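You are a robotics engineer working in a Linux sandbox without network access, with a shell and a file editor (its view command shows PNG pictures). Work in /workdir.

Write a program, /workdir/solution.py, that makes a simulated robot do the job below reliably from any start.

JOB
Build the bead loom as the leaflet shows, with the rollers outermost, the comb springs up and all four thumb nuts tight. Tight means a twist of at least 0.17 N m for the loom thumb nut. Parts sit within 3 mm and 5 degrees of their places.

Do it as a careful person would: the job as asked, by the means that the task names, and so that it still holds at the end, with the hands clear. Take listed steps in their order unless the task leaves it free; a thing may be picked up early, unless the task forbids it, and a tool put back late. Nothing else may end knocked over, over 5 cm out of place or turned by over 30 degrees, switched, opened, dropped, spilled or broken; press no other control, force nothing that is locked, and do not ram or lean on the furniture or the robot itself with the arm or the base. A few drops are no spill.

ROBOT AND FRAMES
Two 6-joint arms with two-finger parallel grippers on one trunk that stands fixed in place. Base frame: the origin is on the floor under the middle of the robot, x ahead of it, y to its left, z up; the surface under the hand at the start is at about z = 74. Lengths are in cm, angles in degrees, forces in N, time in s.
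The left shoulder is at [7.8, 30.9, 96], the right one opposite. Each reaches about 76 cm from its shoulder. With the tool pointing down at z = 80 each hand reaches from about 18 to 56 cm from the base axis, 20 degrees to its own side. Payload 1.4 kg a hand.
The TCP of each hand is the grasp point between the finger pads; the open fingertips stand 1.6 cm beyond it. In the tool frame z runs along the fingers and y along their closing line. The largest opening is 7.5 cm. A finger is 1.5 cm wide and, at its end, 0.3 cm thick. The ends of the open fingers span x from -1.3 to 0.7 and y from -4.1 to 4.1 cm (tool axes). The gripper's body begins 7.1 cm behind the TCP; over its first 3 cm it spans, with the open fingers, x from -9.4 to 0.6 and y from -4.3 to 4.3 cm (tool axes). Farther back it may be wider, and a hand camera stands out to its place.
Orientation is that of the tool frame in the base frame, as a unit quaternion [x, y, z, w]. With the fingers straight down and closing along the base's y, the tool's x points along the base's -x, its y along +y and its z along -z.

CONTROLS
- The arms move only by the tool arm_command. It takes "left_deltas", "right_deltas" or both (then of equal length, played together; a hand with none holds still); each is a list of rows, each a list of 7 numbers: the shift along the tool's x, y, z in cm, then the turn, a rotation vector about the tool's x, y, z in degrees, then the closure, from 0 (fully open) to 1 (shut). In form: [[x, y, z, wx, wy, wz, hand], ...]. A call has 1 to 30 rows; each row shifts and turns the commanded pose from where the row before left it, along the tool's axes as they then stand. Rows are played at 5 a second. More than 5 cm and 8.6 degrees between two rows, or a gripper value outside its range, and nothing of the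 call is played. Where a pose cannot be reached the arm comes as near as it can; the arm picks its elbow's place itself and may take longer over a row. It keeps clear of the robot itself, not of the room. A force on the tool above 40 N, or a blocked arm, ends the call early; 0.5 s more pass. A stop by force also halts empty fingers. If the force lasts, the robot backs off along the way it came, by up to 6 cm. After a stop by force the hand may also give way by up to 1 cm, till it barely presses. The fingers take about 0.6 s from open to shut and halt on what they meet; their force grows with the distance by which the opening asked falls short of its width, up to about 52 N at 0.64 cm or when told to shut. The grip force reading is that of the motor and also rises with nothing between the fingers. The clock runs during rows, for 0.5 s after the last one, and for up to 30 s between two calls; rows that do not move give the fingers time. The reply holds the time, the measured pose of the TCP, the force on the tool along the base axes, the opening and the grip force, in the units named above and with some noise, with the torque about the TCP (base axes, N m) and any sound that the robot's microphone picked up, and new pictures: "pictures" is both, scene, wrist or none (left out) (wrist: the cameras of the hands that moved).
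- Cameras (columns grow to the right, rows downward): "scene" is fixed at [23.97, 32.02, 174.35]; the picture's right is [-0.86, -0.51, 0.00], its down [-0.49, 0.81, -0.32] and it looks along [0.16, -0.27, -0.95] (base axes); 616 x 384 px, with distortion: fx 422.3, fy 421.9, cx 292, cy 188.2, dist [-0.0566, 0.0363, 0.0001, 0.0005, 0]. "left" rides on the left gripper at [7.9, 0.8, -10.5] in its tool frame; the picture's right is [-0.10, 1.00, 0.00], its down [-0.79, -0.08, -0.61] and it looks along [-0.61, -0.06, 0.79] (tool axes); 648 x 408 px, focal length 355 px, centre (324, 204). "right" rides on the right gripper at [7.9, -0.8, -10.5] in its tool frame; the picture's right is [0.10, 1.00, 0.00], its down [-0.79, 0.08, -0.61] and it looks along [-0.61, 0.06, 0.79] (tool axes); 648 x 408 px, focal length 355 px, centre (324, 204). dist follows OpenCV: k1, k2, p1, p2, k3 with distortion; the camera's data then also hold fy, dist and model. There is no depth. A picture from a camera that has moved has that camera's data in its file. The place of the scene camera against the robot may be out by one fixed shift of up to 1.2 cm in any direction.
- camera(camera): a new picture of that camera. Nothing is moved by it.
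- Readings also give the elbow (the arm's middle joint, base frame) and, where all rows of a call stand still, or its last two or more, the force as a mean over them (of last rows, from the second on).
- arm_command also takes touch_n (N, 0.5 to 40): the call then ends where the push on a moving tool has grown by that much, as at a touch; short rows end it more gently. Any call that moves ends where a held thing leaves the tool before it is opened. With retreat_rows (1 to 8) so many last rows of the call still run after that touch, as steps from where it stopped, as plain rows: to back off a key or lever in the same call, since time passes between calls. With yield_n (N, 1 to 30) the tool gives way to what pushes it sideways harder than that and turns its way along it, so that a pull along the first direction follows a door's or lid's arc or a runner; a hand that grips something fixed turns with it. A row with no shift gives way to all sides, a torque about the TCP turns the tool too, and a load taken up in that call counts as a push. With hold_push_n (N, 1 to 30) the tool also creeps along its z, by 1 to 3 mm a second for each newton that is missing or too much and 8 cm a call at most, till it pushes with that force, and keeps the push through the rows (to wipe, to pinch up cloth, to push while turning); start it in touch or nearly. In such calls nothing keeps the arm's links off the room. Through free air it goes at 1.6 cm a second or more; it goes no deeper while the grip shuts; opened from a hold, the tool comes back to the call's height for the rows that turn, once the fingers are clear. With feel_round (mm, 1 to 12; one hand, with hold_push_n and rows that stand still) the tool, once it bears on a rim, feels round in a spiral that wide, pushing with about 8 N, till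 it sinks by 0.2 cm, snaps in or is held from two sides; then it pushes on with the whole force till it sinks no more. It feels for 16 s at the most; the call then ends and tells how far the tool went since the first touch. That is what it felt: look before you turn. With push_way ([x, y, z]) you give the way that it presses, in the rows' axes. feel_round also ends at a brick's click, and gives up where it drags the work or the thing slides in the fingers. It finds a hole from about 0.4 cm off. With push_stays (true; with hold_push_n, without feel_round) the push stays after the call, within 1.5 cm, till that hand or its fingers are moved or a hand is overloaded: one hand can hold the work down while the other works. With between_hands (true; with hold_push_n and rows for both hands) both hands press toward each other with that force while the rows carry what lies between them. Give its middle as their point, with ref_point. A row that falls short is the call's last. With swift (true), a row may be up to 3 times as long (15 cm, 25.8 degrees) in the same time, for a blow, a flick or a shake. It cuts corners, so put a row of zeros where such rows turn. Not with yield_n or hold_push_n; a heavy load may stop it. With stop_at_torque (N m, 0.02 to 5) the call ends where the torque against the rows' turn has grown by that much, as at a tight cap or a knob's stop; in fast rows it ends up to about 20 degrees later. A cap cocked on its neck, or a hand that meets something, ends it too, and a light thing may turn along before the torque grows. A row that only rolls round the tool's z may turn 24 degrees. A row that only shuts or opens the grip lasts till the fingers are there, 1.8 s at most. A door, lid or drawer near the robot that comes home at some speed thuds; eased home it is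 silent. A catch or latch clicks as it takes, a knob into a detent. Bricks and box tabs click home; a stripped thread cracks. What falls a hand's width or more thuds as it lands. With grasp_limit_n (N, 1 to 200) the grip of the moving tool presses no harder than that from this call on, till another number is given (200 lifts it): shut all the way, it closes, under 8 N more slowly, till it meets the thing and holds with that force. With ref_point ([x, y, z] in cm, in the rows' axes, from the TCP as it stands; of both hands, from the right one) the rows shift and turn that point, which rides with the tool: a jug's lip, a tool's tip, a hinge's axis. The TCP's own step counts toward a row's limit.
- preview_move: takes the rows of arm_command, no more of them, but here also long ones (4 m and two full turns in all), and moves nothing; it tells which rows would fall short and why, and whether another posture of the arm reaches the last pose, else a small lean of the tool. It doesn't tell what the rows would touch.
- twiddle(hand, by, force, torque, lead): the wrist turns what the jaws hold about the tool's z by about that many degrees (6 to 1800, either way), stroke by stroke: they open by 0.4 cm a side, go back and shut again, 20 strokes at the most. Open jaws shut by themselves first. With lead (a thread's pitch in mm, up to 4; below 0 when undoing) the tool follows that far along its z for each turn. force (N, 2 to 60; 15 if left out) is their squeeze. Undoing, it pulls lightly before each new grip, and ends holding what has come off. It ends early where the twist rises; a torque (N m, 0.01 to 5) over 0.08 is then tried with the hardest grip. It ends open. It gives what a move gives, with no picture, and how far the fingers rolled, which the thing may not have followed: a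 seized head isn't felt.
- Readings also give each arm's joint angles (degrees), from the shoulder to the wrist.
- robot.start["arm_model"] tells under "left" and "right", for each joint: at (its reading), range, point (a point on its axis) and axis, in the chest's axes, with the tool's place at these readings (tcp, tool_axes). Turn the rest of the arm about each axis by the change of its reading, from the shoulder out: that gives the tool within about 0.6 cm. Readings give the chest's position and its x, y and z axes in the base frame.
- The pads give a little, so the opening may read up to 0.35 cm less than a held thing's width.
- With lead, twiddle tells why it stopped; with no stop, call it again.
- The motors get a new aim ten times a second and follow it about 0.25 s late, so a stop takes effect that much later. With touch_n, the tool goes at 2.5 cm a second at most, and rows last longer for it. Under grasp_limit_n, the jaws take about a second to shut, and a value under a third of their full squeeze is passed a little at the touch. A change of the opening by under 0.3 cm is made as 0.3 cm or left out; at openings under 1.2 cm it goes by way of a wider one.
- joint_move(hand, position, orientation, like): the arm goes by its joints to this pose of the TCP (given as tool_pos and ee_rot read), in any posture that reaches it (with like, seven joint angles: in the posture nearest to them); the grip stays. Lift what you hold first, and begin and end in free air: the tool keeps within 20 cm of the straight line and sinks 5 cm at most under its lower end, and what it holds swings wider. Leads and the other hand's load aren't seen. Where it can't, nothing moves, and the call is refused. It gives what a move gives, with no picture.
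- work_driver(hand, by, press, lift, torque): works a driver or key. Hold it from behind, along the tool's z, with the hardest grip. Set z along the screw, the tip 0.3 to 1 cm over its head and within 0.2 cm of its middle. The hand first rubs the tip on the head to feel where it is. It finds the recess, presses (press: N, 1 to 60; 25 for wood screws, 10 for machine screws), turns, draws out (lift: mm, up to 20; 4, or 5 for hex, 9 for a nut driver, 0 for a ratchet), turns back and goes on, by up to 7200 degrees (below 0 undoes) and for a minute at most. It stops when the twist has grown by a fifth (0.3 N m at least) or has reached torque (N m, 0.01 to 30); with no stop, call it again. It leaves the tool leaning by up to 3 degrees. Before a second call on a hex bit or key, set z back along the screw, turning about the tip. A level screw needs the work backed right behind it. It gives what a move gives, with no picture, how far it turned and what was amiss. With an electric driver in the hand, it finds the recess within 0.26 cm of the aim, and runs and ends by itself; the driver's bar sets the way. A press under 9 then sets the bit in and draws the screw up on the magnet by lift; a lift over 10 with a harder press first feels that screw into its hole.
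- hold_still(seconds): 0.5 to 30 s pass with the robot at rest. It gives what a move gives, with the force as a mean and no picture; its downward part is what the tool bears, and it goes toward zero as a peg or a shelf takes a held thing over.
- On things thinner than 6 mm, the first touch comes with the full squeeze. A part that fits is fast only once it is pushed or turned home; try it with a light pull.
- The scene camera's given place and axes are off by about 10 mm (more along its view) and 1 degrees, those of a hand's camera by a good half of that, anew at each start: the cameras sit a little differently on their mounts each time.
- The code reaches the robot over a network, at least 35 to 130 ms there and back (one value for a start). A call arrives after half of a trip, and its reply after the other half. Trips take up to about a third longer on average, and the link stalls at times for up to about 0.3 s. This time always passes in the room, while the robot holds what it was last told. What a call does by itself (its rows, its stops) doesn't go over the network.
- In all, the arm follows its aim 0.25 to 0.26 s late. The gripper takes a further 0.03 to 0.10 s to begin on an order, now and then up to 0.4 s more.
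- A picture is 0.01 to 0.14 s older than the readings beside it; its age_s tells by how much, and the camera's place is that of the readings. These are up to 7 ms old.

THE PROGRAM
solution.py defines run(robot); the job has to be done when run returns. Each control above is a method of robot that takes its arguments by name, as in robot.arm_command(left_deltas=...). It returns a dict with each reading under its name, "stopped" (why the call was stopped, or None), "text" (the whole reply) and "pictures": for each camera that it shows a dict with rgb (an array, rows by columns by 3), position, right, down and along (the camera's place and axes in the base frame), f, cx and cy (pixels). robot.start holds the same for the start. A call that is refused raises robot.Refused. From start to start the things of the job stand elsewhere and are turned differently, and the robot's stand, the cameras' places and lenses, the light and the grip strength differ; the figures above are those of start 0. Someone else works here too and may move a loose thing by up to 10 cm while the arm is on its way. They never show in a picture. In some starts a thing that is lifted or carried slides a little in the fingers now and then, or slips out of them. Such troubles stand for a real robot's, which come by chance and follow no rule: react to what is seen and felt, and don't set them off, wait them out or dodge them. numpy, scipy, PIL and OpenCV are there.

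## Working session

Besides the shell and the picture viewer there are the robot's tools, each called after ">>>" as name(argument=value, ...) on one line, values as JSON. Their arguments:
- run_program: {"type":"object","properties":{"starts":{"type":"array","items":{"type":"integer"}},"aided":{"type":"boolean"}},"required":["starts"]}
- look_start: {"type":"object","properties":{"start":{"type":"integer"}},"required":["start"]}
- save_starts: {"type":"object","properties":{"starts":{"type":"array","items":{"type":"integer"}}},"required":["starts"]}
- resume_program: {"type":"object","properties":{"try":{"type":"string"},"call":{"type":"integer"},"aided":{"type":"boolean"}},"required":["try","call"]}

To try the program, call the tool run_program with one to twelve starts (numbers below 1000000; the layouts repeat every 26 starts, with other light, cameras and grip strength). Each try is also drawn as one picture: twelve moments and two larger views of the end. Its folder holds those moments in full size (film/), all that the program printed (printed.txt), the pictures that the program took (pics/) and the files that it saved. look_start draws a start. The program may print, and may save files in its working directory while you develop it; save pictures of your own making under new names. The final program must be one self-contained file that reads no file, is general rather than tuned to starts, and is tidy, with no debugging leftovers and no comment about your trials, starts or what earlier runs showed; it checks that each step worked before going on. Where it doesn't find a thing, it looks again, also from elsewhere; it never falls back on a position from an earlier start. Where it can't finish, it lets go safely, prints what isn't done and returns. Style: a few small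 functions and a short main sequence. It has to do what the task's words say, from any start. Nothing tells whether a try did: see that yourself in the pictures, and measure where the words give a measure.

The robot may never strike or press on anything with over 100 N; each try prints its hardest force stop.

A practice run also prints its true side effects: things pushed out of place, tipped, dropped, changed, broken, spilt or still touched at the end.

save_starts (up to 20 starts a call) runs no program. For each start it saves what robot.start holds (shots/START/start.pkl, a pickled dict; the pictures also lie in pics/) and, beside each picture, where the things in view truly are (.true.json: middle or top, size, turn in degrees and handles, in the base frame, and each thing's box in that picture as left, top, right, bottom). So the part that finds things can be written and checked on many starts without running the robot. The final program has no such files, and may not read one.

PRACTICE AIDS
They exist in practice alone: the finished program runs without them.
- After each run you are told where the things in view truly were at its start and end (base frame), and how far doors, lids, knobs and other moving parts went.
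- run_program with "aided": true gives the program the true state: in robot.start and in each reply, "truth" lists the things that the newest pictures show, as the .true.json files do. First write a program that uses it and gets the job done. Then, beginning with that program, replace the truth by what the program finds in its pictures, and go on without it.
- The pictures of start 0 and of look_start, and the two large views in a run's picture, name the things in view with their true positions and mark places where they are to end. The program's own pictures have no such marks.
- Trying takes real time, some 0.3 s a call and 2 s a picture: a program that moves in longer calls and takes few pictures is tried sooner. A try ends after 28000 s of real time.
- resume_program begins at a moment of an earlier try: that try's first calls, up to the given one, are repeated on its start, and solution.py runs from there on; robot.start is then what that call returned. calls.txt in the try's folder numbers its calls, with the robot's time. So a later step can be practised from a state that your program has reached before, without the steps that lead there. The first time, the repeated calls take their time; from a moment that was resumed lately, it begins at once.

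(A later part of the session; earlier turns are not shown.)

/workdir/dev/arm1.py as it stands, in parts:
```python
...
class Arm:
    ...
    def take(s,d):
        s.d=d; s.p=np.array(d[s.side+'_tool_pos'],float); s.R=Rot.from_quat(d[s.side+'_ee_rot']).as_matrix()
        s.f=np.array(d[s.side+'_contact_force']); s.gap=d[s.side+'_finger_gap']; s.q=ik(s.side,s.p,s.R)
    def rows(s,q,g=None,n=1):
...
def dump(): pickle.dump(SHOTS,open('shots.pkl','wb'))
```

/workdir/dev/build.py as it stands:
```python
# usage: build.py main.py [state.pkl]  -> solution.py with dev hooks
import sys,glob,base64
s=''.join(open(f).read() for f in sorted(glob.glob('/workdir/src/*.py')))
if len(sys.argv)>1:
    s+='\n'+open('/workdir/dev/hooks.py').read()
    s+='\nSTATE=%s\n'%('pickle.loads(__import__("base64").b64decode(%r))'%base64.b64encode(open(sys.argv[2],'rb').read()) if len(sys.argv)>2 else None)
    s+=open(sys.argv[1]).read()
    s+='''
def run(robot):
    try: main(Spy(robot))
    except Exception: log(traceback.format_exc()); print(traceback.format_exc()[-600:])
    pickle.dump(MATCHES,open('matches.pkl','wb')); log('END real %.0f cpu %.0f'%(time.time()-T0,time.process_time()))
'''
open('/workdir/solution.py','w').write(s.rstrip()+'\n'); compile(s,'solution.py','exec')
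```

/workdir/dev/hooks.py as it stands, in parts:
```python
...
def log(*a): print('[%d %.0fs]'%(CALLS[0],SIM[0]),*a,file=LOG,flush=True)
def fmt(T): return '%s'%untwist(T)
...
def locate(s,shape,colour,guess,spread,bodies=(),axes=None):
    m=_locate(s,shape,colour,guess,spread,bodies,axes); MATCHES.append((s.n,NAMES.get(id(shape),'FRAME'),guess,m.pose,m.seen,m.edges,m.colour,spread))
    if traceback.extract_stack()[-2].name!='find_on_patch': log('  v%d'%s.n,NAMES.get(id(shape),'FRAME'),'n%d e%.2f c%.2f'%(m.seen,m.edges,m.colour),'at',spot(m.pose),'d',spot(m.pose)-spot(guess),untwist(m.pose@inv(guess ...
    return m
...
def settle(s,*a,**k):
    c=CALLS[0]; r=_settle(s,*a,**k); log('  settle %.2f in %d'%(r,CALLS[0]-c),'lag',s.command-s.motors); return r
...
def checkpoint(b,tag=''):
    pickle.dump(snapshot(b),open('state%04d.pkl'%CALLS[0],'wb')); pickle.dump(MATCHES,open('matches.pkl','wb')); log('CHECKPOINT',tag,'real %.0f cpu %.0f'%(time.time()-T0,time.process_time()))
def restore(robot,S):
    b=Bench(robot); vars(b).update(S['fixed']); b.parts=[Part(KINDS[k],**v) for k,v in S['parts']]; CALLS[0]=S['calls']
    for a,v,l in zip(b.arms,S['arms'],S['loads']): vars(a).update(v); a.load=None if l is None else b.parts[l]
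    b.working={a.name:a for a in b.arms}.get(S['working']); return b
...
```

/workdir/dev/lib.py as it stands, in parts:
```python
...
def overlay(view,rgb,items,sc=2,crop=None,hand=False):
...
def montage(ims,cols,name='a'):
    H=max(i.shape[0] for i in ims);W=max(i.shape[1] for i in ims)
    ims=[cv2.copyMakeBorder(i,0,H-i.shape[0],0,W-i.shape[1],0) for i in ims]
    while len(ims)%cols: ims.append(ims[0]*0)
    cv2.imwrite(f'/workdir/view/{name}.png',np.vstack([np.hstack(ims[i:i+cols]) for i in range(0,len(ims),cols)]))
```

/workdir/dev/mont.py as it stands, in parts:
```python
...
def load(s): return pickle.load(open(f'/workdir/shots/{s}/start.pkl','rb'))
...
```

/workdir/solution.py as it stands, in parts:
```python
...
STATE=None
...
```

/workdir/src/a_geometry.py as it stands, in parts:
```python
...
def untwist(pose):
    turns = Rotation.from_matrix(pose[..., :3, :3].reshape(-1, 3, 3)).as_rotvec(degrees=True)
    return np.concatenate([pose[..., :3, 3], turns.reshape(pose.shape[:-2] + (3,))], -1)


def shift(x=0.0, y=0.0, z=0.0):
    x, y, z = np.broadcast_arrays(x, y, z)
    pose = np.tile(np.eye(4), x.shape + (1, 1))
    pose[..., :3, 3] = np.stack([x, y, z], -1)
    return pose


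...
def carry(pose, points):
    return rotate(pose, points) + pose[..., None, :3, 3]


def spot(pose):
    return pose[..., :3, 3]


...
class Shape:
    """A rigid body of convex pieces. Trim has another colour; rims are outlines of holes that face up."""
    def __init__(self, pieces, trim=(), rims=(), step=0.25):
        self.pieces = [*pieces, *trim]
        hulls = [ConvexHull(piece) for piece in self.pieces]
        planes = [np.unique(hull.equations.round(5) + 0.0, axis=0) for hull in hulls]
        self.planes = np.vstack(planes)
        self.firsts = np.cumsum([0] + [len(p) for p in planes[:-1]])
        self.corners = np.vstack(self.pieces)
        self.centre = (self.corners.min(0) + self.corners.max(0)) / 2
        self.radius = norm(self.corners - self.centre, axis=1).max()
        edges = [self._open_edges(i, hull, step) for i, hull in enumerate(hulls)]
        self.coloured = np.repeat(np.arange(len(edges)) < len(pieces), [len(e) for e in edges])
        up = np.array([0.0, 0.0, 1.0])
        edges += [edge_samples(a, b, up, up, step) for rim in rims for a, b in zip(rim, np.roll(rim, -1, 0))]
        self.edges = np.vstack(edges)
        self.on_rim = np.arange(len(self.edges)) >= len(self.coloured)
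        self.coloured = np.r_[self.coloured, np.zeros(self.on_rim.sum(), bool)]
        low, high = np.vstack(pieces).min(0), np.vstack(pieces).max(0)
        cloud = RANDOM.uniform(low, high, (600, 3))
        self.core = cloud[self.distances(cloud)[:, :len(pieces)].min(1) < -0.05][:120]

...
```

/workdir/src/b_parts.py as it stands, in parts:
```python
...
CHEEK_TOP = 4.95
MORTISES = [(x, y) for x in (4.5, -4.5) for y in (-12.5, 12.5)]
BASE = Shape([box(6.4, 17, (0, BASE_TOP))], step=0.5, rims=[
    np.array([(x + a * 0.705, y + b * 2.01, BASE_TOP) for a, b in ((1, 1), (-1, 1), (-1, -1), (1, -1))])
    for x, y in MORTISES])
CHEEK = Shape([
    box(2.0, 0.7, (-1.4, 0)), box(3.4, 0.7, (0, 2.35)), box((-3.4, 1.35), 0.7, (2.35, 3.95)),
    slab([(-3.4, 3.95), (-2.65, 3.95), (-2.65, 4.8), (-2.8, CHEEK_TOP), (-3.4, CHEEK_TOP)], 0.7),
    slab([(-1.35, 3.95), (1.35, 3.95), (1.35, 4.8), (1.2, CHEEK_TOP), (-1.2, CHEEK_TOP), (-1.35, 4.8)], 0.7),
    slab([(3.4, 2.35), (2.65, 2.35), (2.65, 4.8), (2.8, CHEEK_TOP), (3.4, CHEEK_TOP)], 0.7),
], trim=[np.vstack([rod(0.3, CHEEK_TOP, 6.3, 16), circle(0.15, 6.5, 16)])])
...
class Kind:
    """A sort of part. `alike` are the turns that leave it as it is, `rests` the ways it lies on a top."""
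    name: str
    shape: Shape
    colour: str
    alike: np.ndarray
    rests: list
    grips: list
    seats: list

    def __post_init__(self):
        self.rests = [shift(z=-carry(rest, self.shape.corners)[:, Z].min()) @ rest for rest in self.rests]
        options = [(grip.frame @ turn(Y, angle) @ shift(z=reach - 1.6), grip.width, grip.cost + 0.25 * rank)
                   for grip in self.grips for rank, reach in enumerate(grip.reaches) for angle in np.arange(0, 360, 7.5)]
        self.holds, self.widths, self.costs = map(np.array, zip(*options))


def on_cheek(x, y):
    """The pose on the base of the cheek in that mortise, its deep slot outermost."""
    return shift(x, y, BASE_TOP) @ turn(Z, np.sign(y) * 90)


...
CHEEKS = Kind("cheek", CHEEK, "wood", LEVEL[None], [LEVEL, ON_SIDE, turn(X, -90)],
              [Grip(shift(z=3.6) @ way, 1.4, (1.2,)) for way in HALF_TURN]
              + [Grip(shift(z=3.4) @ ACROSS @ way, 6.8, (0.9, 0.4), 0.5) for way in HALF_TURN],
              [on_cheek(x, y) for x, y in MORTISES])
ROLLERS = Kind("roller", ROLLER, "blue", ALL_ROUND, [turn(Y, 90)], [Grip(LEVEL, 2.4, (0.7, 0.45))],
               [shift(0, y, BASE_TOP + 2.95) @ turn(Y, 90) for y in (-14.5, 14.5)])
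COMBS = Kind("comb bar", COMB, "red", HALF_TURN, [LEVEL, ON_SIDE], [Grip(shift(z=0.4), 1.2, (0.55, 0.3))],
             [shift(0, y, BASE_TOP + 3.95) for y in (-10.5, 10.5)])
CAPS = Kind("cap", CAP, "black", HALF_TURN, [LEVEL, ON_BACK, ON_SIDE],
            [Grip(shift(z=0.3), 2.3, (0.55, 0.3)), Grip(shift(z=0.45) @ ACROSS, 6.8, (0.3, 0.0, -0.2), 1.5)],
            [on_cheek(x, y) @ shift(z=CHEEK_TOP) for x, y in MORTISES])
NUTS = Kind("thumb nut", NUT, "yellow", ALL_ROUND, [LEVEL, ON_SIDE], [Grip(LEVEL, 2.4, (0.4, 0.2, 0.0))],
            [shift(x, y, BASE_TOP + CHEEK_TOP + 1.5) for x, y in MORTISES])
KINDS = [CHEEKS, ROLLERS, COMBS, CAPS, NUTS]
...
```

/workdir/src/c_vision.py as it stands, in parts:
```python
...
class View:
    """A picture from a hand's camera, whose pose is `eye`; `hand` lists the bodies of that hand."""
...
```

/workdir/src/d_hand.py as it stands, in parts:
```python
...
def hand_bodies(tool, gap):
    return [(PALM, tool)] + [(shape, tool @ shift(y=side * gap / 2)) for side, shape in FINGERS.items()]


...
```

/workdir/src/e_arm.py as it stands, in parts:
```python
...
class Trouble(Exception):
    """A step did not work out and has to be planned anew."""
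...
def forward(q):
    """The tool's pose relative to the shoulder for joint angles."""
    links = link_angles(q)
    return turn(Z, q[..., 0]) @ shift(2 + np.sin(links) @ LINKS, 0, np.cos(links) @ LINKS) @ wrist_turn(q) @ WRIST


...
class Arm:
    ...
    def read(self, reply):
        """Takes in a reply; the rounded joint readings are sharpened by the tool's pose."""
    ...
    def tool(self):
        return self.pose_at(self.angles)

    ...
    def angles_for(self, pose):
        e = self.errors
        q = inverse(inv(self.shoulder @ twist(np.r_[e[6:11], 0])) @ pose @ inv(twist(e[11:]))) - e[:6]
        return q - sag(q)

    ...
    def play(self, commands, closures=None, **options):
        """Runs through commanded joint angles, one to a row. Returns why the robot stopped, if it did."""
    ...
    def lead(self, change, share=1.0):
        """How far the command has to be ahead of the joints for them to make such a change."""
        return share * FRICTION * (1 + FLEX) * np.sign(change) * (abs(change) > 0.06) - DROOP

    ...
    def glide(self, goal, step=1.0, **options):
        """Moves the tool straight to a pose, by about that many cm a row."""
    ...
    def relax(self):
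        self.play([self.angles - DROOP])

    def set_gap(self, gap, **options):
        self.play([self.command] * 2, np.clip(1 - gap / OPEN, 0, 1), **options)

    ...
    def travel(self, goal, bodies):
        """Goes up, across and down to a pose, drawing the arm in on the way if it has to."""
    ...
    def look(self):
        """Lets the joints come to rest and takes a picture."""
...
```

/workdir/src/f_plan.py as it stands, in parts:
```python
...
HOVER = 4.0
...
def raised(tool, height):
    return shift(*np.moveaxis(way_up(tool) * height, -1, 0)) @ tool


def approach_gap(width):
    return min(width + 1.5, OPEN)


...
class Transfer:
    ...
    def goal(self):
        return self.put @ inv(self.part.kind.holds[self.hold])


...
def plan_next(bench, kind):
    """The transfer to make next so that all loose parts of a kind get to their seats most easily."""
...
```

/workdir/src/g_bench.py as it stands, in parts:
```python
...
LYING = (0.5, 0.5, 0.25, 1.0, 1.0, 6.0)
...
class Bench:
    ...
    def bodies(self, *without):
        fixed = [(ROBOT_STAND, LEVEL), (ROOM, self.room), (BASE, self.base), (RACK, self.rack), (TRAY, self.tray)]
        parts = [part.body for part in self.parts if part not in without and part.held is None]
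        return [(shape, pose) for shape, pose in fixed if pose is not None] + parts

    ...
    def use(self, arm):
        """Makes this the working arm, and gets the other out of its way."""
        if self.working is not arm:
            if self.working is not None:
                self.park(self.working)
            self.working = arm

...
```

```bash
cd /workdir; ls runs/009_start0; python3 - <<'E'
import pickle
d=pickle.load(open('runs/009_start0/fric.pkl','rb')); print(type(d),len(d)); print(d[5])
E
grep -n "fric.pkl" -B30 runs/009_start0/solution.py | tail -45
```

```text
calls.txt
film
film.png
fric.pkl
log.txt
pics
printed.txt
solution.py
<class 'dict'> 3
60-        if s.side+'_tool_pos' in d: s.take(d)
61-        SHOTS.append(dict(tag=tag,side=s.side,pic=d['pictures'][s.side],p=s.p,R=s.R,q=s.q,c=s.c.copy(),gap=s.gap,truth=d.get('truth'),t=s.d['time'],qr=readq(s.side,s.d)))
62-        return d
63-SHOTS=[]
64-def dump(): pickle.dump(SHOTS,open('shots.pkl','wb'))
65-def run(robot):
66-    arms={s:Arm(robot,s) for s in SH}; L=arms['left'];R=arms['right']
67-    L.go([46,28,90],ori(0,15),still=2); R.go([50,-20,84],ori(30,25),still=2)
68-    def both(ql,qr):
69-        rl=sum([L.rows(q) for q in ql],[]); rr=sum([R.rows(q) for q in qr],[])
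70-        n=max(len(rl),len(rr)); rl+=[[0]*7]*(n-len(rl)); rr+=[[0]*7]*(n-len(rr))
71-        d=robot.arm_command(left_deltas=rl,right_deltas=rr); L.take(d);R.take(d)
72-        if d['stopped'] or 'short' in d['text']: log(d['text'])
73-        return [(A.c.copy(),A.q.copy(),readq(A.side,d),A.f,d['time']) for A in (L,R)]
74-    out={}; a,b=L.c.copy(),R.c.copy(); D=np.array([.5,1.4,1.0,1,1,1])
75-    s=np.r_[np.arange(0,2.4,.1),np.arange(2.4,-2.4,-.1),np.arange(-2.4,2.4,.1),np.arange(2.4,0,-.1)]
76-    out['stair']=[both([a+D*x],[b+D*x]) for x in s]
77-    rng=np.random.default_rng(0); o=[]
78-    for it in range(120):
79-        Q=[];amps=[]
80-        for A,q0 in ((L,a),(R,b)):
81-            qa=A.q.copy(); amp=D*rng.uniform(.7,2.6,6)*np.where(rng.normal(0,.7,6)+q0-qa>0,1,-1); Q.append([qa+amp,qa]); amps.append(amp)
82-        o.append((amps,both(*Q)))
83-    out['pulse']=o; o=[]
84-    for it in range(80):
85-        n=int(rng.choice([1,2,4,8])); Q=[]
86-        for A,q0 in ((L,a),(R,b)):
87-            t=q0+D*rng.uniform(-2.5,2.5,6); Q.append([A.c+(t-A.c)*(i+1)/n for i in range(n)])
88-        r1=both(*Q); r2=both([L.c],[R.c]); o.append((n,r1,r2))
89-    out['moves']=o
90:    pickle.dump(out,open('fric.pkl','wb'))Traceback (most recent call last):
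  File "<stdin>", line 2, in <module>
KeyError: 5
```

```bash
cd /workdir; cat > dev/stiff.py <<'E'
exec(open('/workdir/dev/lib.py').read())
for st in (0,3,6):
    d=pickle.load(open(f'runs/009_start{st}/fric.pkl','rb'))
    recs=d['stair']+[r for _,r in d['pulse']]+[r for _,r1,r2 in d['moves'] for r in (r1,r2)]
    for k in (0,1):
        A=[];y=[]
        for r in recs:
            c,q,qr,f,t=r[k]; T=forward(q+np.vstack([np.zeros(6),np.eye(6)*.01]))
            J=np.c_[(spot(T[1:])-spot(T[0]))/100,np.radians(untwist(T[1:]@inv(T[0]))[:,3:])]/np.radians(.01)  # rows: joints
            M=inv(J)*np.radians(c-q)   # wrench = inv(J) tau
            A.append(np.c_[M[:3],np.eye(3)]); y.append(np.array(f)[:3])
        A=np.vstack(A);y=np.concatenate(y); x=np.linalg.lstsq(A,y,rcond=None)[0]; print(st,k,x,'res',(A@x-y).std(),'of',y.std())
E
python3 dev/stiff.py
```

```text
0 0 [-13.3  -13.18 -10.85   1.43  -5.76  -0.42   0.2   -0.07   0.06] res 0.6236820887320702 of 0.9109466364855554
0 1 [-13.05 -12.26 -13.41   0.12   0.68  -1.68   0.08   0.    -0.08] res 0.6406828525032964 of 0.94763914846209
3 0 [-12.73 -12.37 -11.71   0.73  -3.24  -0.23  -0.02  -0.04   0.02] res 0.6464168855200875 of 0.9275960653295896
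3 1 [-14.91 -12.   -11.61   0.29  -1.25  -1.38   0.18   0.07  -0.1 ] res 0.6465060393932652 of 0.9069573521025619
6 0 [-12.59 -13.67 -12.52  -0.51  -1.18  -0.23   0.37  -0.11   0.14] res 0.6089580104973317 of 0.9237549711406229
6 1 [-13.17 -11.31 -12.24   0.79   0.24  -0.89  -0.02   0.02  -0.04] res 0.6266786030642656 of 0.8864102413256408
```

```bash
cd /workdir; python3 - <<'E'
import re
p='src/a_geometry.py'; s=open(p).read()
s=s.replace("        self.pieces = [*pieces, *trim]\n","        self.pieces, self.rims = [*pieces, *trim], rims\n")
open(p,'w').write(s)
p='src/b_parts.py'; s=open(p).read()
s=s.replace('''    grips: list
    seats: list
''','''    grips: list
    seats: list
    depth: float    # how far above its seat it first meets the loom
''')
s=s.replace("[on_cheek(x, y) for x, y in MORTISES])","[on_cheek(x, y) for x, y in MORTISES], 1.4)")
s=s.replace("for y in (-14.5, 14.5)])","for y in (-14.5, 14.5)], 3.2)")
s=s.replace("for y in (-10.5, 10.5)])","for y in (-10.5, 10.5)], 1.6)")
s=s.replace("shift(z=CHEEK_TOP) for x, y in MORTISES])","shift(z=CHEEK_TOP) for x, y in MORTISES], 1.55)")
s=s.replace("CHEEK_TOP + 1.5) for x, y in MORTISES])","CHEEK_TOP + 1.5) for x, y in MORTISES], 0.75)")
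open(p,'w').write(s)
E
cat > src/h_skills.py <<'E'
# ---------------------------------------------------------------- taking and putting

IN_HAND = (0.3, 0.05, 0.3, 0.7, 4.0, 0.7)


def locate_loom(bench, view, *hiding):
    """The pose of the base with its cheeks, as this picture shows it."""
    seats = [part.seat for part in bench.parts if part.kind is CHEEKS and part.seat is not None]
    cheeks = [[carry(CHEEKS.seats[seat], piece) for piece in CHEEK.pieces] for seat in seats]
    loom = Shape(BASE.pieces + [piece for cheek in cheeks for piece in cheek[:-1]], [cheek[-1] for cheek in cheeks],
                 [rim for seat, rim in enumerate(BASE.rims) if seat not in seats], 0.35)
    others = [part.body for part in bench.parts if part.held is None and (part.kind is not CHEEKS or part.seat is None)]
    match = view.locate(loom, "wood", bench.base, (0.3, 0.3, 0.3, 0.5, 0.5, 1.0), [*others, *hiding], axes=bench.base)
    if not match.good:
        raise Trouble("the loom is not where it was")
    return match.pose


def locate_load(arm, view):
    part = arm.load
    match = view.locate(part.kind.shape, part.kind.colour, arm.tool @ part.held, IN_HAND, axes=arm.tool)
    if match.good:
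        part.held = inv(arm.tool) @ match.pose
    part.pose = arm.tool @ part.held
    return match.good


def take(bench, transfer):
    arm, part, kind = transfer.arm, transfer.part, transfer.part.kind
    hold = inv(part.pose) @ transfer.pick
    bench.use(arm)
    arm.set_gap(approach_gap(transfer.width))
    arm.travel(raised(transfer.pick, HOVER), bench.bodies())
    for height in (2.0, 0.0):
        match = arm.look().locate(kind.shape, kind.colour, part.pose, LYING, bench.bodies(part))
        if not match.good:
            raise Trouble(f"the {kind.name} is not where it was")
        part.pose = match.pose
        arm.glide(raised(part.pose @ hold, height), 0.5)
        arm.settle(raised(part.pose @ hold, height), within=0.12, tries=5)
    arm.set_gap(0)
    if not -0.5 < arm.gap - transfer.width < 0.2:
        raise Trouble(f"the fingers missed the {kind.name}")
    part.held, arm.load = inv(arm.tool) @ part.pose, part
    part.held = shift(y=-spot(part.held @ shift(*kind.shape.centre))[Y]) @ part.held
    arm.glide(shift(z=2.5) @ arm.tool, 0.5)
E
cat > dev/m2.py <<'E'
def rep(arm,tag,goal=None):
    r=arm.reply; log('  ',tag,'F',np.array(r[arm.name+'_contact_force']),'T',np.array(r[arm.name+'_wrist_torque']),'gap',arm.gap,'lag',arm.command-arm.motors,
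      '' if goal is None else ('off',spot(arm.load and arm.tool@arm.load.held if arm.load is None else arm.tool@arm.load.held)-spot(goal),untwist(arm.tool@arm.load.held@inv(goal))[3:]))
    REC.append((tag,arm.name,arm.command.copy(),arm.motors.copy(),r[arm.name+'_contact_force'],r[arm.name+'_wrist_torque'])); pickle.dump(REC,open('rec.pkl','wb'))
REC=[]
def put(b,t):
    arm,part,kind=t.arm,t.part,t.part.kind
    seat=inv(b.base)@t.put@inv(t.hold_in_part)
    arm.travel(shift(z=kind.depth+2)@b.base@seat@inv(part.held),b.bodies())
    for h in (0.8,0.45):
        v=arm.look(); locate_load(arm,v); goal=locate_loom(b,v,part.body)@seat; rep(arm,'look',goal)
        g=shift(z=kind.depth+h)@goal@inv(part.held)
        arm.glide(g,0.4); rep(arm,'glided',goal)
    arm.settle(shift(z=kind.depth)@goal@inv(part.held)@shift(),point=spot(part.held),tries=0)
    for i in range(3):
        arm.settle(shift(z=kind.depth+.45)@goal@inv(part.held),point=spot(part.held)); rep(arm,'settled',goal)
        v=arm.look(); locate_load(arm,v); goal=locate_loom(b,v,part.body)@seat; rep(arm,'look',goal)
        if norm((spot(part.pose)-spot(goal))[:2])<0.07: break
    for h in np.arange(kind.depth+0.2,-3,-0.3):
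        q=arm.angles_for(shift(z=h)@goal@inv(part.held)); dq=q-arm.angles_for(shift(z=h+1)@goal@inv(part.held))
        arm.play([q+arm.lead(dq,0.8)]*2); rep(arm,'down %.1f'%h,goal)
    v=arm.look(); locate_load(arm,v); goal=locate_loom(b,v,part.body)@seat; rep(arm,'look',goal)
    arm.relax(); arm.set_gap(t.width+1.5); arm.load=part.held=None; part.seat=t.seat; part.pose=b.base@kind.seats[t.seat]
    arm.glide(raised(arm.tool,4)); v=arm.look(); L=locate_loom(b,v)
    m=v.locate(kind.shape,kind.colour,L@seat,(.2,.2,.5,2,2,2),b.bodies(part))
def main(robot):
    b=restore(robot,STATE)
    for i in range(2):
        t=plan_next(b,CHEEKS); log('plan',t.arm.name,t.seat,t.cost,t.width,fmt(t.pick),fmt(t.put)); t.hold_in_part=inv(t.part.pose)@t.pick
        take(b,t); rep(t.arm,'taken'); checkpoint(b); put(b,t); checkpoint(b)
E
ls runs/010_start13/state*; python3 dev/build.py dev/m2.py runs/010_start13/state0068.pkl; tail -3 runs/010_start13/calls.txt
```

```text
runs/010_start13/state0052.pkl
runs/010_start13/state0068.pkl
66 153.8 s arm_command
67 156.9 s arm_command
68 157.7 s arm_command
```

>>> resume_program(try="010_start13", call=68)

```text
start 13: the program ran to its end; ended at 278 s after 91 calls; force stops 0; side effects: loom cheek is still touched; picture: runs/011_start13/film.png
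truly, at the start (base frame, cm): loom base middle [43.8, 10.6, 75.1], turned -90.0 degrees; loom cheek middle [39.4, 44.5, 78.5], turned -124.0 degrees; saddle cap middle [57.9, 25.0, 74.7], turned -88.0 degrees; loom cheek middle [43.9, 41.4, 78.5], turned 56.0 degrees; saddle cap middle [57.0, 15.7, 74.7], turned -92.0 degrees; loom cheek middle [48.5, 38.4, 78.5], turned -124.0 degrees; saddle cap middle [57.3, 5.6, 74.7], turned -90.0 degrees; loom cheek middle [53.0, 35.3, 78.5], turned -124.0 degrees; saddle cap middle [57.8, -4.7, 74.7], turned -84.0 degrees; warp roller middle [31.1, -12.0, 75.2], turned 179.0 degrees; comb bar middle [35.9, -34.3, 75.2], turned 165.0 degrees; warp roller middle [59.5, -25.6, 75.2], turned -82.0 degrees; comb bar middle [45.9, -33.9, 75.2], turned 52.0 degrees; loom thumb nut middle [63.3, -16.2, 74.7], turned -138.0 degrees; loom thumb nut middle [49.0, -22.5, 74.7], turned -140.0 degrees; loom thumb nut middle [54.0, -11.5, 74.7], turned -102.0 degrees
truly, at the end (base frame, cm): loom base middle [43.8, 10.6, 75.1], turned -90.0 degrees; loom cheek middle [44.9, 23.1, 76.9], turned 90.0 degrees; saddle cap middle [57.9, 25.0, 74.7], turned -88.0 degrees; saddle cap middle [57.0, 15.7, 74.7], turned -92.0 degrees; loom cheek middle [39.6, 23.1, 80.1], turned 91.0 degrees; saddle cap middle [57.3, 5.6, 74.7], turned -90.0 degrees; loom cheek middle [53.0, 35.3, 78.5], turned -124.0 degrees; saddle cap middle [57.8, -4.7, 74.7], turned -84.0 degrees; warp roller middle [31.1, -12.0, 75.2], turned 179.0 degrees; comb bar middle [35.9, -34.3, 75.2], turned 165.0 degrees; warp roller middle [59.5, -25.6, 75.2], turned -82.0 degrees; comb bar middle [45.9, -33.9, 75.2], turned 52.0 degrees; loom thumb nut middle [63.3, -16.2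, 74.7], turned -138.0 degrees; loom thumb nut middle [49.0, -22.5, 74.7], turned -140.0 degrees; loom thumb nut middle [54.0, -11.5, 74.7], turned -102.0 degrees; loom thumb nut middle [53.6, -32.2, 74.7], turned 70.0 degrees
, line 1289, in run
    try: main(Spy(robot))
         ~~~~^^^^^^^^^^^^
  File "solution.py", line 1286, in main
    take(b,t); rep(t.arm,'taken'); checkpoint(b); put(b,t); checkpoint(b)
                                                  ~~~^^^^^
  File "solution.py", line 1278, in put
    v=arm.look(); locate_load(arm,v); goal=locate_loom(b,v,part.body)@seat; rep(arm,'look',goal)
                                           ~~~~~~~~~~~^^^^^^^^^^^^^^^
  File "solution.py", line 1172, in locate_loom
    raise Trouble("the loom is not where it was")
<run_path>.Trouble: the loom is not where it was
```

```bash
cd /workdir; cut -c1-230 runs/011_start13/log.txt | head -120
```

```text
[68 0s] plan left 1 0.00033348852038372667 1.4 [  37.86   48.06   80.13   88.15 -156.79   -0.55] [ 47.69  26.89  80.2  124.14 130.34  -0.  ]
[72 167s]   v0 CHEEK n132 e0.89 c0.85 at [37.85 48.16 76.07] d [ 0.    0.08 -0.07] [-0.05  0.22  0.16]
[75 171s]   settle 0.42 in 2 lag [ 0.48  0.71  0.44 -0.74  1.47  0.35]
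[76 172s]   v1 CHEEK n130 e0.88 c0.82 at [37.9  48.16 76.06] d [ 0.05  0.   -0.01] [-0.24  0.14 -0.23]
[79 175s]   settle 0.68 in 2 lag [ 0.16  0.72  0.52  0.53  0.71 -0.51]
[81 178s]    taken F [-0.6 -0.3 -1.7] T [ 0.   -0.02 -0.01] gap 1.32 lag [ 0.05 -2.17 -1.21  1.15  0.01  0.08] 
[81 178s] CHECKPOINT  real 176 cpu 1
[84 188s]   v2 CHEEK n102 e0.78 c0.85 at [47.61 26.74 79.81] d [-0.07  0.02 -0.01] [ 0.08  0.59 -0.96]
[84 188s]   v2 FRAME n160 e0.98 c1.00 at [43.67 14.15 74.02] d [-0.14 -0.03  0.02] [-0.01 -0.09 -0.04]
[84 188s]    look F [ 0.8 -1.1 -0.6] T [ 0.03 -0.01  0.04] gap 1.32 lag [-0.2   0.72  0.51 -0.18 -0.1  -0.5 ] ('off', array([ 0.06, -0.12,  3.58]), array([0.15, 0.41, 0.35]))
[85 190s]    glided F [ 0.  -0.8  1.6] T [0.03 0.03 0.05] gap 1.32 lag [ 0.3   1.24  1.17 -1.28 -0.01 -0.87] ('off', array([ 0.19, -0.04,  2.56]), array([-0.08, -0.37,  0.2 ]))
[86 190s]   v3 CHEEK n102 e0.90 c0.87 at [47.92 26.84 78.78] d [0.07 0.04 0.03] [ 0.19 -0.64 -0.03]
[86 190s]   v3 FRAME n156 e0.98 c0.98 at [43.77 14.22 74.02] d [-0.04  0.03  0.02] [-0.1  -0.12  0.13]
[86 190s]    look F [-0.1 -0.2  0. ] T [0.04 0.01 0.  ] gap 1.32 lag [ 0.22  0.7   0.52 -0.55  0.01 -0.43] ('off', array([ 0.31, -0.1 ,  2.57]), array([ 0.14, -1.18, -0.09]))
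[87 192s]    glided F [-2.9  0.  -0.7] T [ 0.07 -0.02  0.01] gap 1.32 lag [ 0.52  1.13 -0.96  0.85 -1.2  -0.62] ('off', array([-0.09, -0.1 ,  1.88]), array([ 0.32,  0.06, -0.37]))
[87 192s]   settle 4.95 in 0 lag [ 0.52  1.13 -0.96  0.85 -1.2  -0.62]
[89 194s]   settle 0.48 in 2 lag [ 0.55  0.63 -0.51 -1.02 -0.61  0.6 ]
[89 194s]    settled F [-3.4  0.6  0.1] T [ 0.    0.01 -0.01] gap 1.32 lag [ 0.55  0.63 -0.51 -1.02 -0.61  0.6 ] ('off', array([-0.01, -0.02,  1.86]), array([ 0.16, -0.01, -0.16]))
[90 194s]   v4 CHEEK n102 e0.86 c0.87 at [47.65 26.99 78.09] d [0.01 0.01 0.01] [ 0.02 -0.11  0.06]
[90 194s]   v4 FRAME n156 e0.98 c1.00 at [43.82 14.21 74.01] d [0.01 0.02 0.01] [-0.1  -0.14  0.21]
[90 194s]    look F [-1.7  0.2  0.4] T [ 0.04  0.02 -0.03] gap 1.32 lag [ 0.2   0.71 -0.61 -0.66 -0.59  0.6 ] ('off', array([0.01, 0.06, 1.89]), array([ 0.14, -0.21, -0.07]))
[91 196s]    down 1.6 F [-0.7  0.1  0.2] T [ 0.02  0.01 -0.02] gap 1.32 lag [ 0.02  1.51  0.52 -0.76 -0.22  0.1 ] ('off', array([ 0.17, -0.  ,  1.9 ]), array([ 0.13, -0.58, -0.13]))
[92 196s]    down 1.3 F [-0.5 -0.8  0.5] T [0.01 0.03 0.  ] gap 1.32 lag [ 0.02  1.55  0.76 -0.65 -0.21  0.1 ] ('off', array([ 0.39, -0.06,  1.73]), array([ 0.03, -0.97, -0.14]))
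[93 198s]    down 1.0 F [ 0.4 -0.3  3.1] T [0.06 0.01 0.  ] gap 1.32 lag [ 0.    1.61  0.71 -0.71 -0.21  0.1 ] ('off', array([ 0.35, -0.03,  1.45]), array([ 0.05, -0.92, -0.12]))
[94 198s]    down 0.7 F [-0.1  0.3  4.7] T [0.06 0.   0.01] gap 1.32 lag [ 0.01  1.85  0.99 -1.22 -0.21  0.1 ] ('off', array([ 0.34, -0.04,  1.46]), array([ 0.05, -0.9 , -0.13]))
[95 199s]    down 0.4 F [0.  0.1 5.8] T [ 0.11 -0.02 -0.01] gap 1.32 lag [ 0.01  2.09  1.25 -1.73 -0.21  0.1 ] ('off', array([ 0.33, -0.04,  1.46]), array([ 0.05, -0.88, -0.13]))
[96 200s]    down 0.1 F [ 0.7 -0.6  7.7] T [ 0.07 -0.01 -0.02] gap 1.32 lag [ 0.07  2.41  1.38 -2.15 -0.29  0.09] ('off', array([ 0.31, -0.06,  1.48]), array([ 0.13, -0.92, -0.19]))
[97 201s]    down -0.2 F [ 0.3 -1.4  8.8] T [0.12 0.07 0.01] gap 1.32 lag [ 0.1   2.62  1.66 -2.63 -0.34  0.1 ] ('off', array([ 0.33, -0.08,  1.47]), array([ 0.18, -0.94, -0.24]))
[98 202s]    down -0.5 F [-0.1 -1.6 10. ] T [0.07 0.05 0.  ] gap 1.32 lag [ 0.1   2.85  1.87 -3.05 -0.4   0.08] ('off', array([ 0.35, -0.06,  1.44]), array([ 0.24, -0.99, -0.21]))
[99 203s]    down -0.8 F [-1.2 -2.1 10.5] T [ 0.12  0.01 -0.02] gap 1.32 lag [ 0.07  3.15  2.02 -3.44 -0.43  0.07] ('off', array([ 0.37, -0.02,  1.44]), array([ 0.26, -1.07, -0.16]))
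[100 204s]    down -1.1 F [-0.6 -1.5 12. ] T [ 0.1   0.07 -0.04] gap 1.32 lag [ 0.03  3.42  2.22 -3.87 -0.54  0.1 ] ('off', array([0.41, 0.05, 1.44]), array([ 0.37, -1.14, -0.15]))
[101 205s]    down -1.4 F [ 0.2 -1.6 14.6] T [ 0.03  0.05 -0.03] gap 1.32 lag [ 0.11  3.71  2.34 -4.25 -0.72  0.1 ] ('off', array([0.42, 0.04, 1.43]), array([ 0.55, -1.21, -0.25]))
[102 206s]    down -1.7 F [-0.1 -1.7 14.9] T [ 0.01  0.05 -0.02] gap 1.32 lag [ 0.1   4.    2.55 -4.71 -0.71  0.1 ] ('off', array([0.43, 0.04, 1.43]), array([ 0.53, -1.24, -0.24]))
[103 207s]    down -2.0 F [-2.  -0.8 17.2] T [-0.08  0.01 -0.02] gap 1.32 lag [ 0.11  4.28  2.71 -5.13 -0.82  0.1 ] ('off', array([0.45, 0.07, 1.41]), array([ 0.65, -1.29, -0.25]))
[104 208s]    down -2.3 F [-2.  -0.8 18.2] T [-0.16  0.04 -0.01] gap 1.32 lag [ 0.18  4.59  2.81 -5.49 -0.93  0.01] ('off', array([0.46, 0.04, 1.4 ]), array([ 0.75, -1.36, -0.25]))
[105 209s]    down -2.6 F [-1.5 -1.  19.4] T [-0.19  0.06 -0.06] gap 1.32 lag [ 0.18  4.91  2.98 -5.87 -1.01 -0.11] ('off', array([0.5 , 0.06, 1.41]), array([ 0.82, -1.48, -0.12]))
[106 210s]    down -2.9 F [-1.5 -1.4 21.9] T [-0.26  0.08 -0.04] gap 1.32 lag [ 0.15  5.27  3.03 -6.24 -1.02 -0.09] ('off', array([0.5 , 0.1 , 1.41]), array([ 0.82, -1.53, -0.08]))
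[107 211s]   v5 CHEEK n102 e0.85 c0.86 at [48.21 27.05 77.61] d [-0.01  0.01  0.01] [0.08 0.09 0.09]
[107 211s]   v5 FRAME n152 e0.97 c0.99 at [43.8  14.21 73.99] d [-0.01  0.02 -0.01] [-0.01 -0.17  0.12]
[107 211s]    look F [-2.1  0.1  7.3] T [-0.14  0.   -0.01] gap 1.32 lag [ 0.16  0.71  0.71 -0.87 -0.81 -0.1 ] ('off', array([0.56, 0.12, 1.42]), array([ 0.9 , -1.48,  0.08]))
[111 215s]   v6 FRAME n293 e0.71 c0.95 at [43.69 14.15 73.97] d [-0.11 -0.04 -0.03] [ 0.09  0.13 -0.13]
[111 215s]   v6 CHEEK n148 e0.47 c0.92 at [48.78 26.98 76.56] d [1.17 0.14 0.38] [-0.12 -2.87 -0.06]
[111 215s] CHECKPOINT  real 243 cpu 3
[111 215s] plan left 3 5.208435006648853e-05 1.4 [  47.35   42.32   80.07   88.22 -156.87   -0.24] [ 38.71  26.46  80.2  124.14 130.34  -0.  ]
[114 224s]   v7 CHEEK n129 e0.89 c0.81 at [47.21 42.21 76.07] d [-0.13 -0.12  0.  ] [-0.12  0.42  0.05]
[116 227s]   settle 1.00 in 1 lag [ 0.62  1.37  0.49  0.65 -0.73  0.48]
[117 228s]   v8 CHEEK n120 e0.84 c0.79 at [47.34 42.37 75.85] d [ 0.13  0.16 -0.22] [ 0.84 -1.34 -0.15]
[121 232s]   settle 0.81 in 3 lag [ 0.2   0.69  0.47  1.01  1.   -0.5 ]
[123 236s]    taken F [-0.2  0.3 -1.5] T [ 0.   -0.05  0.01] gap 1.35 lag [ 0.02 -2.32 -1.54  1.35  0.1   0.1 ] 
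[123 236s] CHECKPOINT  real 266 cpu 3
[126 245s]   v9 CHEEK n103 e0.86 c0.88 at [38.83 26.57 79.81] d [0.03 0.2  0.2 ] [ 1.58 -0.7  -0.57]
[126 245s]   v9 FRAME n212 e0.58 c0.96 at [43.82 14.16 74.03] d [ 0.01 -0.03  0.03] [ 0.03 -0.52 -0.09]
[126 245s]    look F [ 1.2 -0.3  0.2] T [0.   0.01 0.01] gap 1.35 lag [-0.28  0.75  0.46  0.06 -0.15 -0.52] ('off', array([0.11, 0.14, 3.62]), array([ 1.56, -0.75,  0.89]))
[127 247s]    glided F [0.5 0.  0.6] T [0.08 0.02 0.03] gap 1.35 lag [ 0.47  1.25  0.72 -0.81 -1.19 -0.75] ('off', array([ 0.17, -0.09,  2.35]), array([ 0.17, -0.49, -0.16]))
[128 248s]   v10 CHEEK n103 e0.86 c0.88 at [38.93 26.31 78.53] d [-0.    0.01  0.01] [ 0.04  0.02 -0.21]
[128 248s]   v10 FRAME n200 e0.56 c0.96 at [43.81 14.2  74.04] d [-0.    0.01  0.04] [0.01 0.07 0.05]
[128 248s]    look F [-0.1 -0.4  0.5] T [ 0.02 -0.02  0.04] gap 1.35 lag [ 0.25  0.68  0.57 -0.7  -0.63 -0.47] ('off', array([ 0.24, -0.15,  2.28]), array([ 0.1 , -1.11, -0.55]))
[129 249s]    glided F [-3.6  0.5  0.3] T [ 0.03 -0.04 -0.07] gap 1.35 lag [ 0.53  1.12 -1.14  0.83 -1.19  0.86] ('off', array([-0.25, -0.01,  1.8 ]), array([ 0.38,  0.25, -0.39]))
[129 249s]   settle 7.52 in 0 lag [ 0.53  1.12 -1.14  0.83 -1.19  0.86]
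[137 257s]   settle 0.71 in 8 lag [-0.15  0.69 -0.53  0.86 -0.69 -0.49]
[137 257s]    settled F [-0.7  1.1  0.2] T [ 0.01 -0.04  0.  ] gap 1.32 lag [-0.15  0.69 -0.53  0.86 -0.69 -0.49] ('off', array([0.01, 0.03, 1.8 ]), array([ 0.19, -0.22,  0.03]))
[138 258s]   v11 CHEEK n102 e0.81 c0.89 at [38.69 26.46 78.04] d [-0.01  0.01  0.01] [-0.02  0.13 -0.05]
[138 258s]   v11 FRAME n205 e0.57 c0.94 at [43.72 14.12 73.99] d [-0.09 -0.07 -0.01] [ 0.08  0.12 -0.14]
[138 258s]    look F [-1.3  0.4 -0.4] T [ 0.02 -0.06 -0.01] gap 1.32 lag [-0.1   0.64 -0.51  0.67 -0.71 -0.51] ('off', array([0.04, 0.07, 1.82]), array([ 0.13, -0.11,  0.13]))
[141 261s]   settle 0.91 in 3 lag [-0.41  0.63 -0.5   0.76 -0.93 -0.48]
[141 261s]    settled F [-1.3 -0.1 -0.4] T [ 0.06 -0.03  0.02] gap 1.32 lag [-0.41  0.63 -0.5   0.76 -0.93 -0.48] ('off', array([0.03, 0.02, 1.79]), array([-0.12, -0.04,  0.18]))
[142 262s]   v12 CHEEK n102 e0.85 c0.88 at [38.67 26.4  78.03] d [-0.01  0.01  0.01] [-0.03  0.11 -0.08]
[142 262s]   v12 FRAME n207 e0.57 c0.88 at [43.76 14.14 73.98] d [-0.05 -0.05 -0.02] [ 0.05 -0.07 -0.07]
[142 262s]    look F [-2.4  1.2 -0.3] T [ 0.03 -0.02  0.02] gap 1.32 lag [-0.31  0.6  -0.46  0.64 -0.69 -0.48] ('off', array([-0.  , -0.01,  1.84]), array([-0.14,  0.29, -0.  ]))
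[143 263s]    down 1.6 F [0.4 0.2 0.9] T [0.02 0.03 0.02] gap 1.32 lag [-0.07  1.11  0.95 -1.08  0.09  0.1 ] ('off', array([ 0.15, -0.04,  1.73]), array([-0.15, -0.2 , -0.01]))
[144 264s]    down 1.3 F [0.  1.  1.4] T [-0.01  0.03  0.01] gap 1.32 lag [-0.05  1.18  1.02 -1.16  0.11  0.1 ] ('off', array([ 0.18, -0.08,  1.5 ]), array([-0.19, -0.26, -0.04]))
[145 265s]    down 1.0 F [ 0.9 -0.3  6. ] T [ 0.03  0.05 -0.03] gap 1.32 lag [-0.06  1.52  1.27 -1.74  0.11  0.1 ] ('off', array([ 0.18, -0.07,  1.5 ]), array([-0.19, -0.24, -0.04]))
[146 266s]    down 0.7 F [-0.8 -1.1  9. ] T [ 0.04 -0.01 -0.01] gap 1.32 lag [-0.06  1.86  1.48 -2.24  0.05  0.1 ] ('off', array([ 0.2 , -0.05,  1.51]), array([-0.14, -0.3 , -0.02]))
[147 267s]    down 0.4 F [ 0.3 -1.   8.6] T [0.08 0.01 0.01] gap 1.32 lag [-0.06  2.2   1.71 -2.81 -0.02  0.1 ] ('off', array([ 0.21, -0.03,  1.52]), array([-0.07, -0.33, -0.03]))
[148 268s]    down 0.1 F [-0.6 -1.3 10.1] T [ 0.14  0.03 -0.06] gap 1.32 lag [-0.06  2.54  1.9  -3.33 -0.1   0.1 ] ('off', array([ 0.23, -0.  ,  1.51]), array([ 0.02, -0.38, -0.03]))
[149 269s]    down -0.2 F [-0.7 -1.  10.3] T [0.05 0.   0.  ] gap 1.32 lag [-0.08  2.9   2.13 -3.87 -0.13  0.11] ('off', array([0.26, 0.01, 1.52]), array([ 0.02, -0.45, -0.01]))
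[150 270s]    down -0.5 F [-1.3 -1.4 14.2] T [ 0.05  0.06 -0.01] gap 1.32 lag [-0.05  3.28  2.26 -4.35 -0.23  0.1 ] ('off', array([0.27, 0.02, 1.51]), array([ 0.12, -0.52, -0.05]))
[151 270s]    down -0.8 F [-1.7 -1.7 15.8] T [ 0.    0.04 -0.06] gap 1.32 lag [ 0.03  3.64  2.43 -4.84 -0.34  0.12] ('off', array([ 0.29, -0.  ,  1.51]), array([ 0.23, -0.59, -0.17]))
[152 271s]    down -1.1 F [-2.2 -0.7 17.6] T [-0.06  0.01 -0.04] gap 1.32 lag [ 0.03  4.01  2.63 -5.39 -0.41  0.13] ('off', array([0.3 , 0.02, 1.5 ]), array([ 0.3 , -0.62, -0.18]))
[153 272s]    down -1.4 F [-2.5 -1.  19.4] T [-0.11  0.04 -0.03] gap 1.32 lag [ 0.06  4.33  2.81 -5.88 -0.49  0.09] ('off', array([0.33, 0.02, 1.47]), array([ 0.38, -0.66, -0.18]))
[154 273s]    down -1.7 F [-3.  -1.3 21.4] T [-0.22  0.02 -0.04] gap 1.32 lag [ 0.06  4.74  2.91 -6.33 -0.61  0.02] ('off', array([0.34, 0.07, 1.46]), array([ 0.49, -0.75, -0.1 ]))
[155 274s]    down -2.0 F [-2.8 -1.4 21.8] T [-0.25  0.07 -0.04] gap 1.32 lag [ 0.02  5.13  3.08 -6.88 -0.64  0.01] ('off', array([0.36, 0.1 , 1.46]), array([ 0.52, -0.77, -0.04]))
[156 275s]    down -2.3 F [-3.3 -0.9 24.5] T [-0.29  0.02 -0.04] gap 1.32 lag [ 0.02  5.52  3.23 -7.35 -0.74  0.01] ('off', array([0.39, 0.13, 1.46]), array([ 0.6 , -0.86, -0.04]))
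[157 276s]    down -2.6 F [-2.8 -0.1 27. ] T [-0.33  0.03 -0.05] gap 1.32 lag [ 0.12  5.89  3.36 -7.81 -0.81 -0.08] ('off', array([0.4 , 0.07, 1.44]), array([ 0.67, -0.92, -0.06]))
[158 277s]    down -2.9 F [-3.8 -1.2 27.8] T [-0.41  0.04 -0.06] gap 1.32 lag [ 0.11  6.22  3.5  -8.27 -0.83 -0.2 ] ('off', array([0.41, 0.08, 1.39]), array([ 0.69, -0.94,  0.07]))
[159 278s]   v13 CHEEK n103 e0.84 c0.87 at [39.13 26.53 77.63] d [-0.  0. -0.] [ 0.01  0.12 -0.07]
[159 278s]   v13 FRAME n196 e0.54 c0.94 at [43.79 14.19 74.03] d [-0.02  0.    0.03] [-0.16  0.16 -0.08]
[159 278s] Traceback (most recent call last):
  File "solution.py", line 1289, in run
    try: main(Spy(robot))
         ~~~~^^^^^^^^^^^^
  File "solution.py", line 1286, in main
    take(b,t); rep(t.arm,'taken'); checkpoint(b); put(b,t); checkpoint(b)
                                                  ~~~^^^^^
  File "solution.py", line 1278, in put
    v=arm.look(); locate_load(arm,v); goal=locate_loom(b,v,part.body)@seat; rep(arm,'look',goal)
                                           ~~~~~~~~~~~^^^^^^^^^^^^^^^
  File "solution.py", line 1172, in locate_loom
    raise Trouble("the loom is not where it was")
<run_path>.Trouble: the loom is not where it was

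[159 278s] END real 347 cpu 5
```

View /workdir/runs/011_start13/film.png

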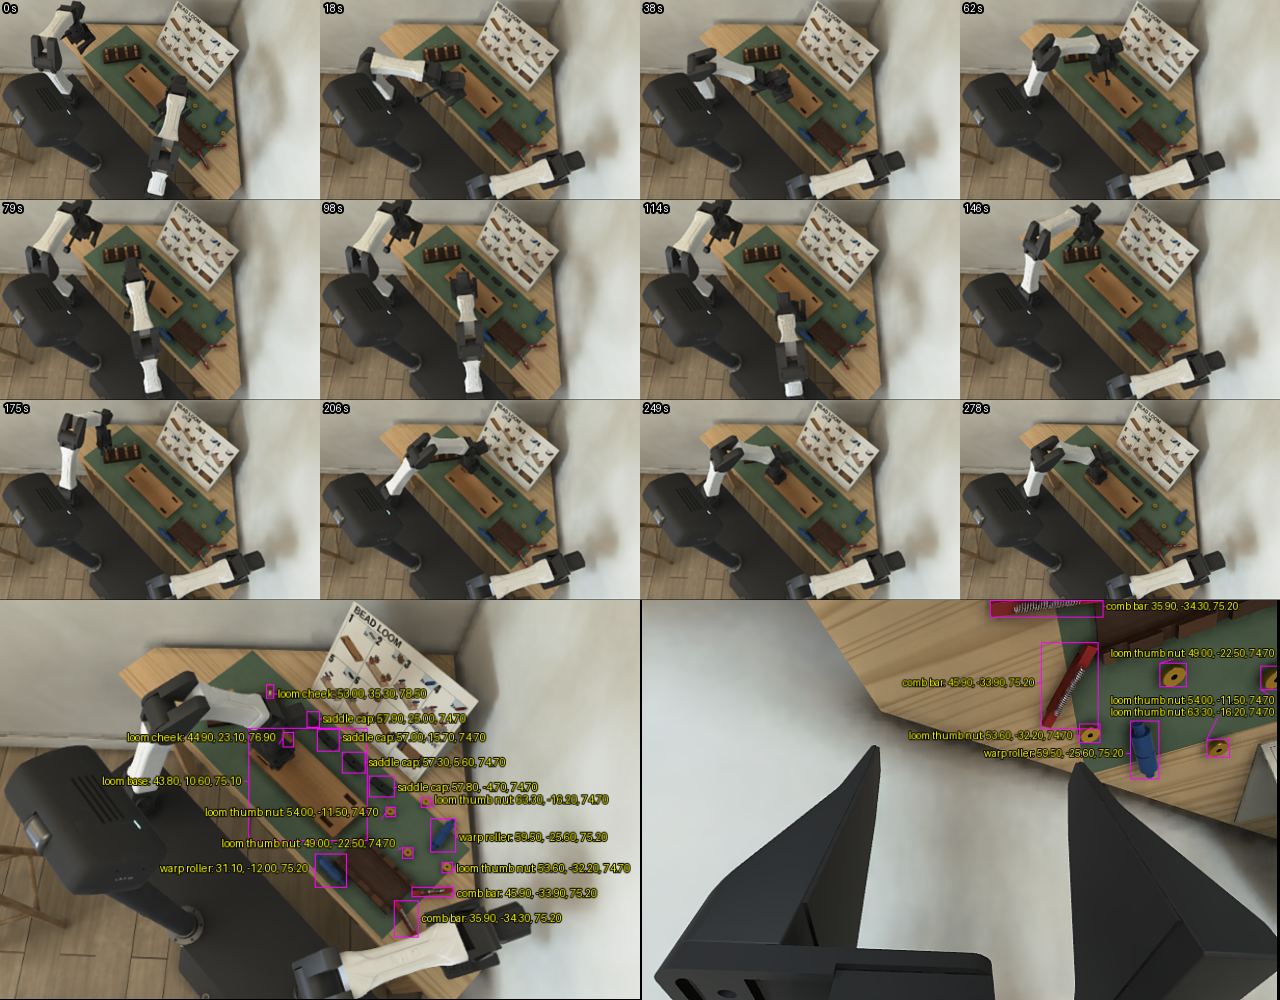

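```bash
cd /workdir; cat >> dev/lib.py <<'E'
def loadview(d,n):
    v=pickle.load(open(f'{d}/v{n:03d}.pkl','rb')); pic=dict(v['pic']); pic['rgb']=cv2.imdecode(pic['rgb'],1)
    return View(pic,v['eye'],hand_bodies(v['tool'],v['gap']),v['mat']),pic['rgb']
def shown(d,n,sc=2,crop=None,plain=False,hand=False):
    view,rgb=loadview(d,n); M=pickle.load(open(d+'/matches.pkl','rb'))
    items=[(globals().get(m[1],BASE),m[3]) for m in M if m[0]==n]
    return overlay(view,rgb,[] if plain else items[-4:],sc,crop,hand)
E
cat > dev/sv.py <<'E'
# sv.py run sc cols crop|- n[p]...
exec(open('/workdir/dev/lib.py').read())
d=glob.glob('/workdir/runs/'+sys.argv[1]+'*')[0]; sc=int(sys.argv[2]); crop=None if sys.argv[4]=='-' else list(map(int,sys.argv[4].split(',')))
montage([shown(d,int(a.strip('ph')),sc,crop,'p' in a,'h' in a) for a in sys.argv[5:]],int(sys.argv[3]))
E
python3 dev/sv.py 011_start13 3 2 220,100,440,300 2p 2 5p 5
```

```text
(no output)
```

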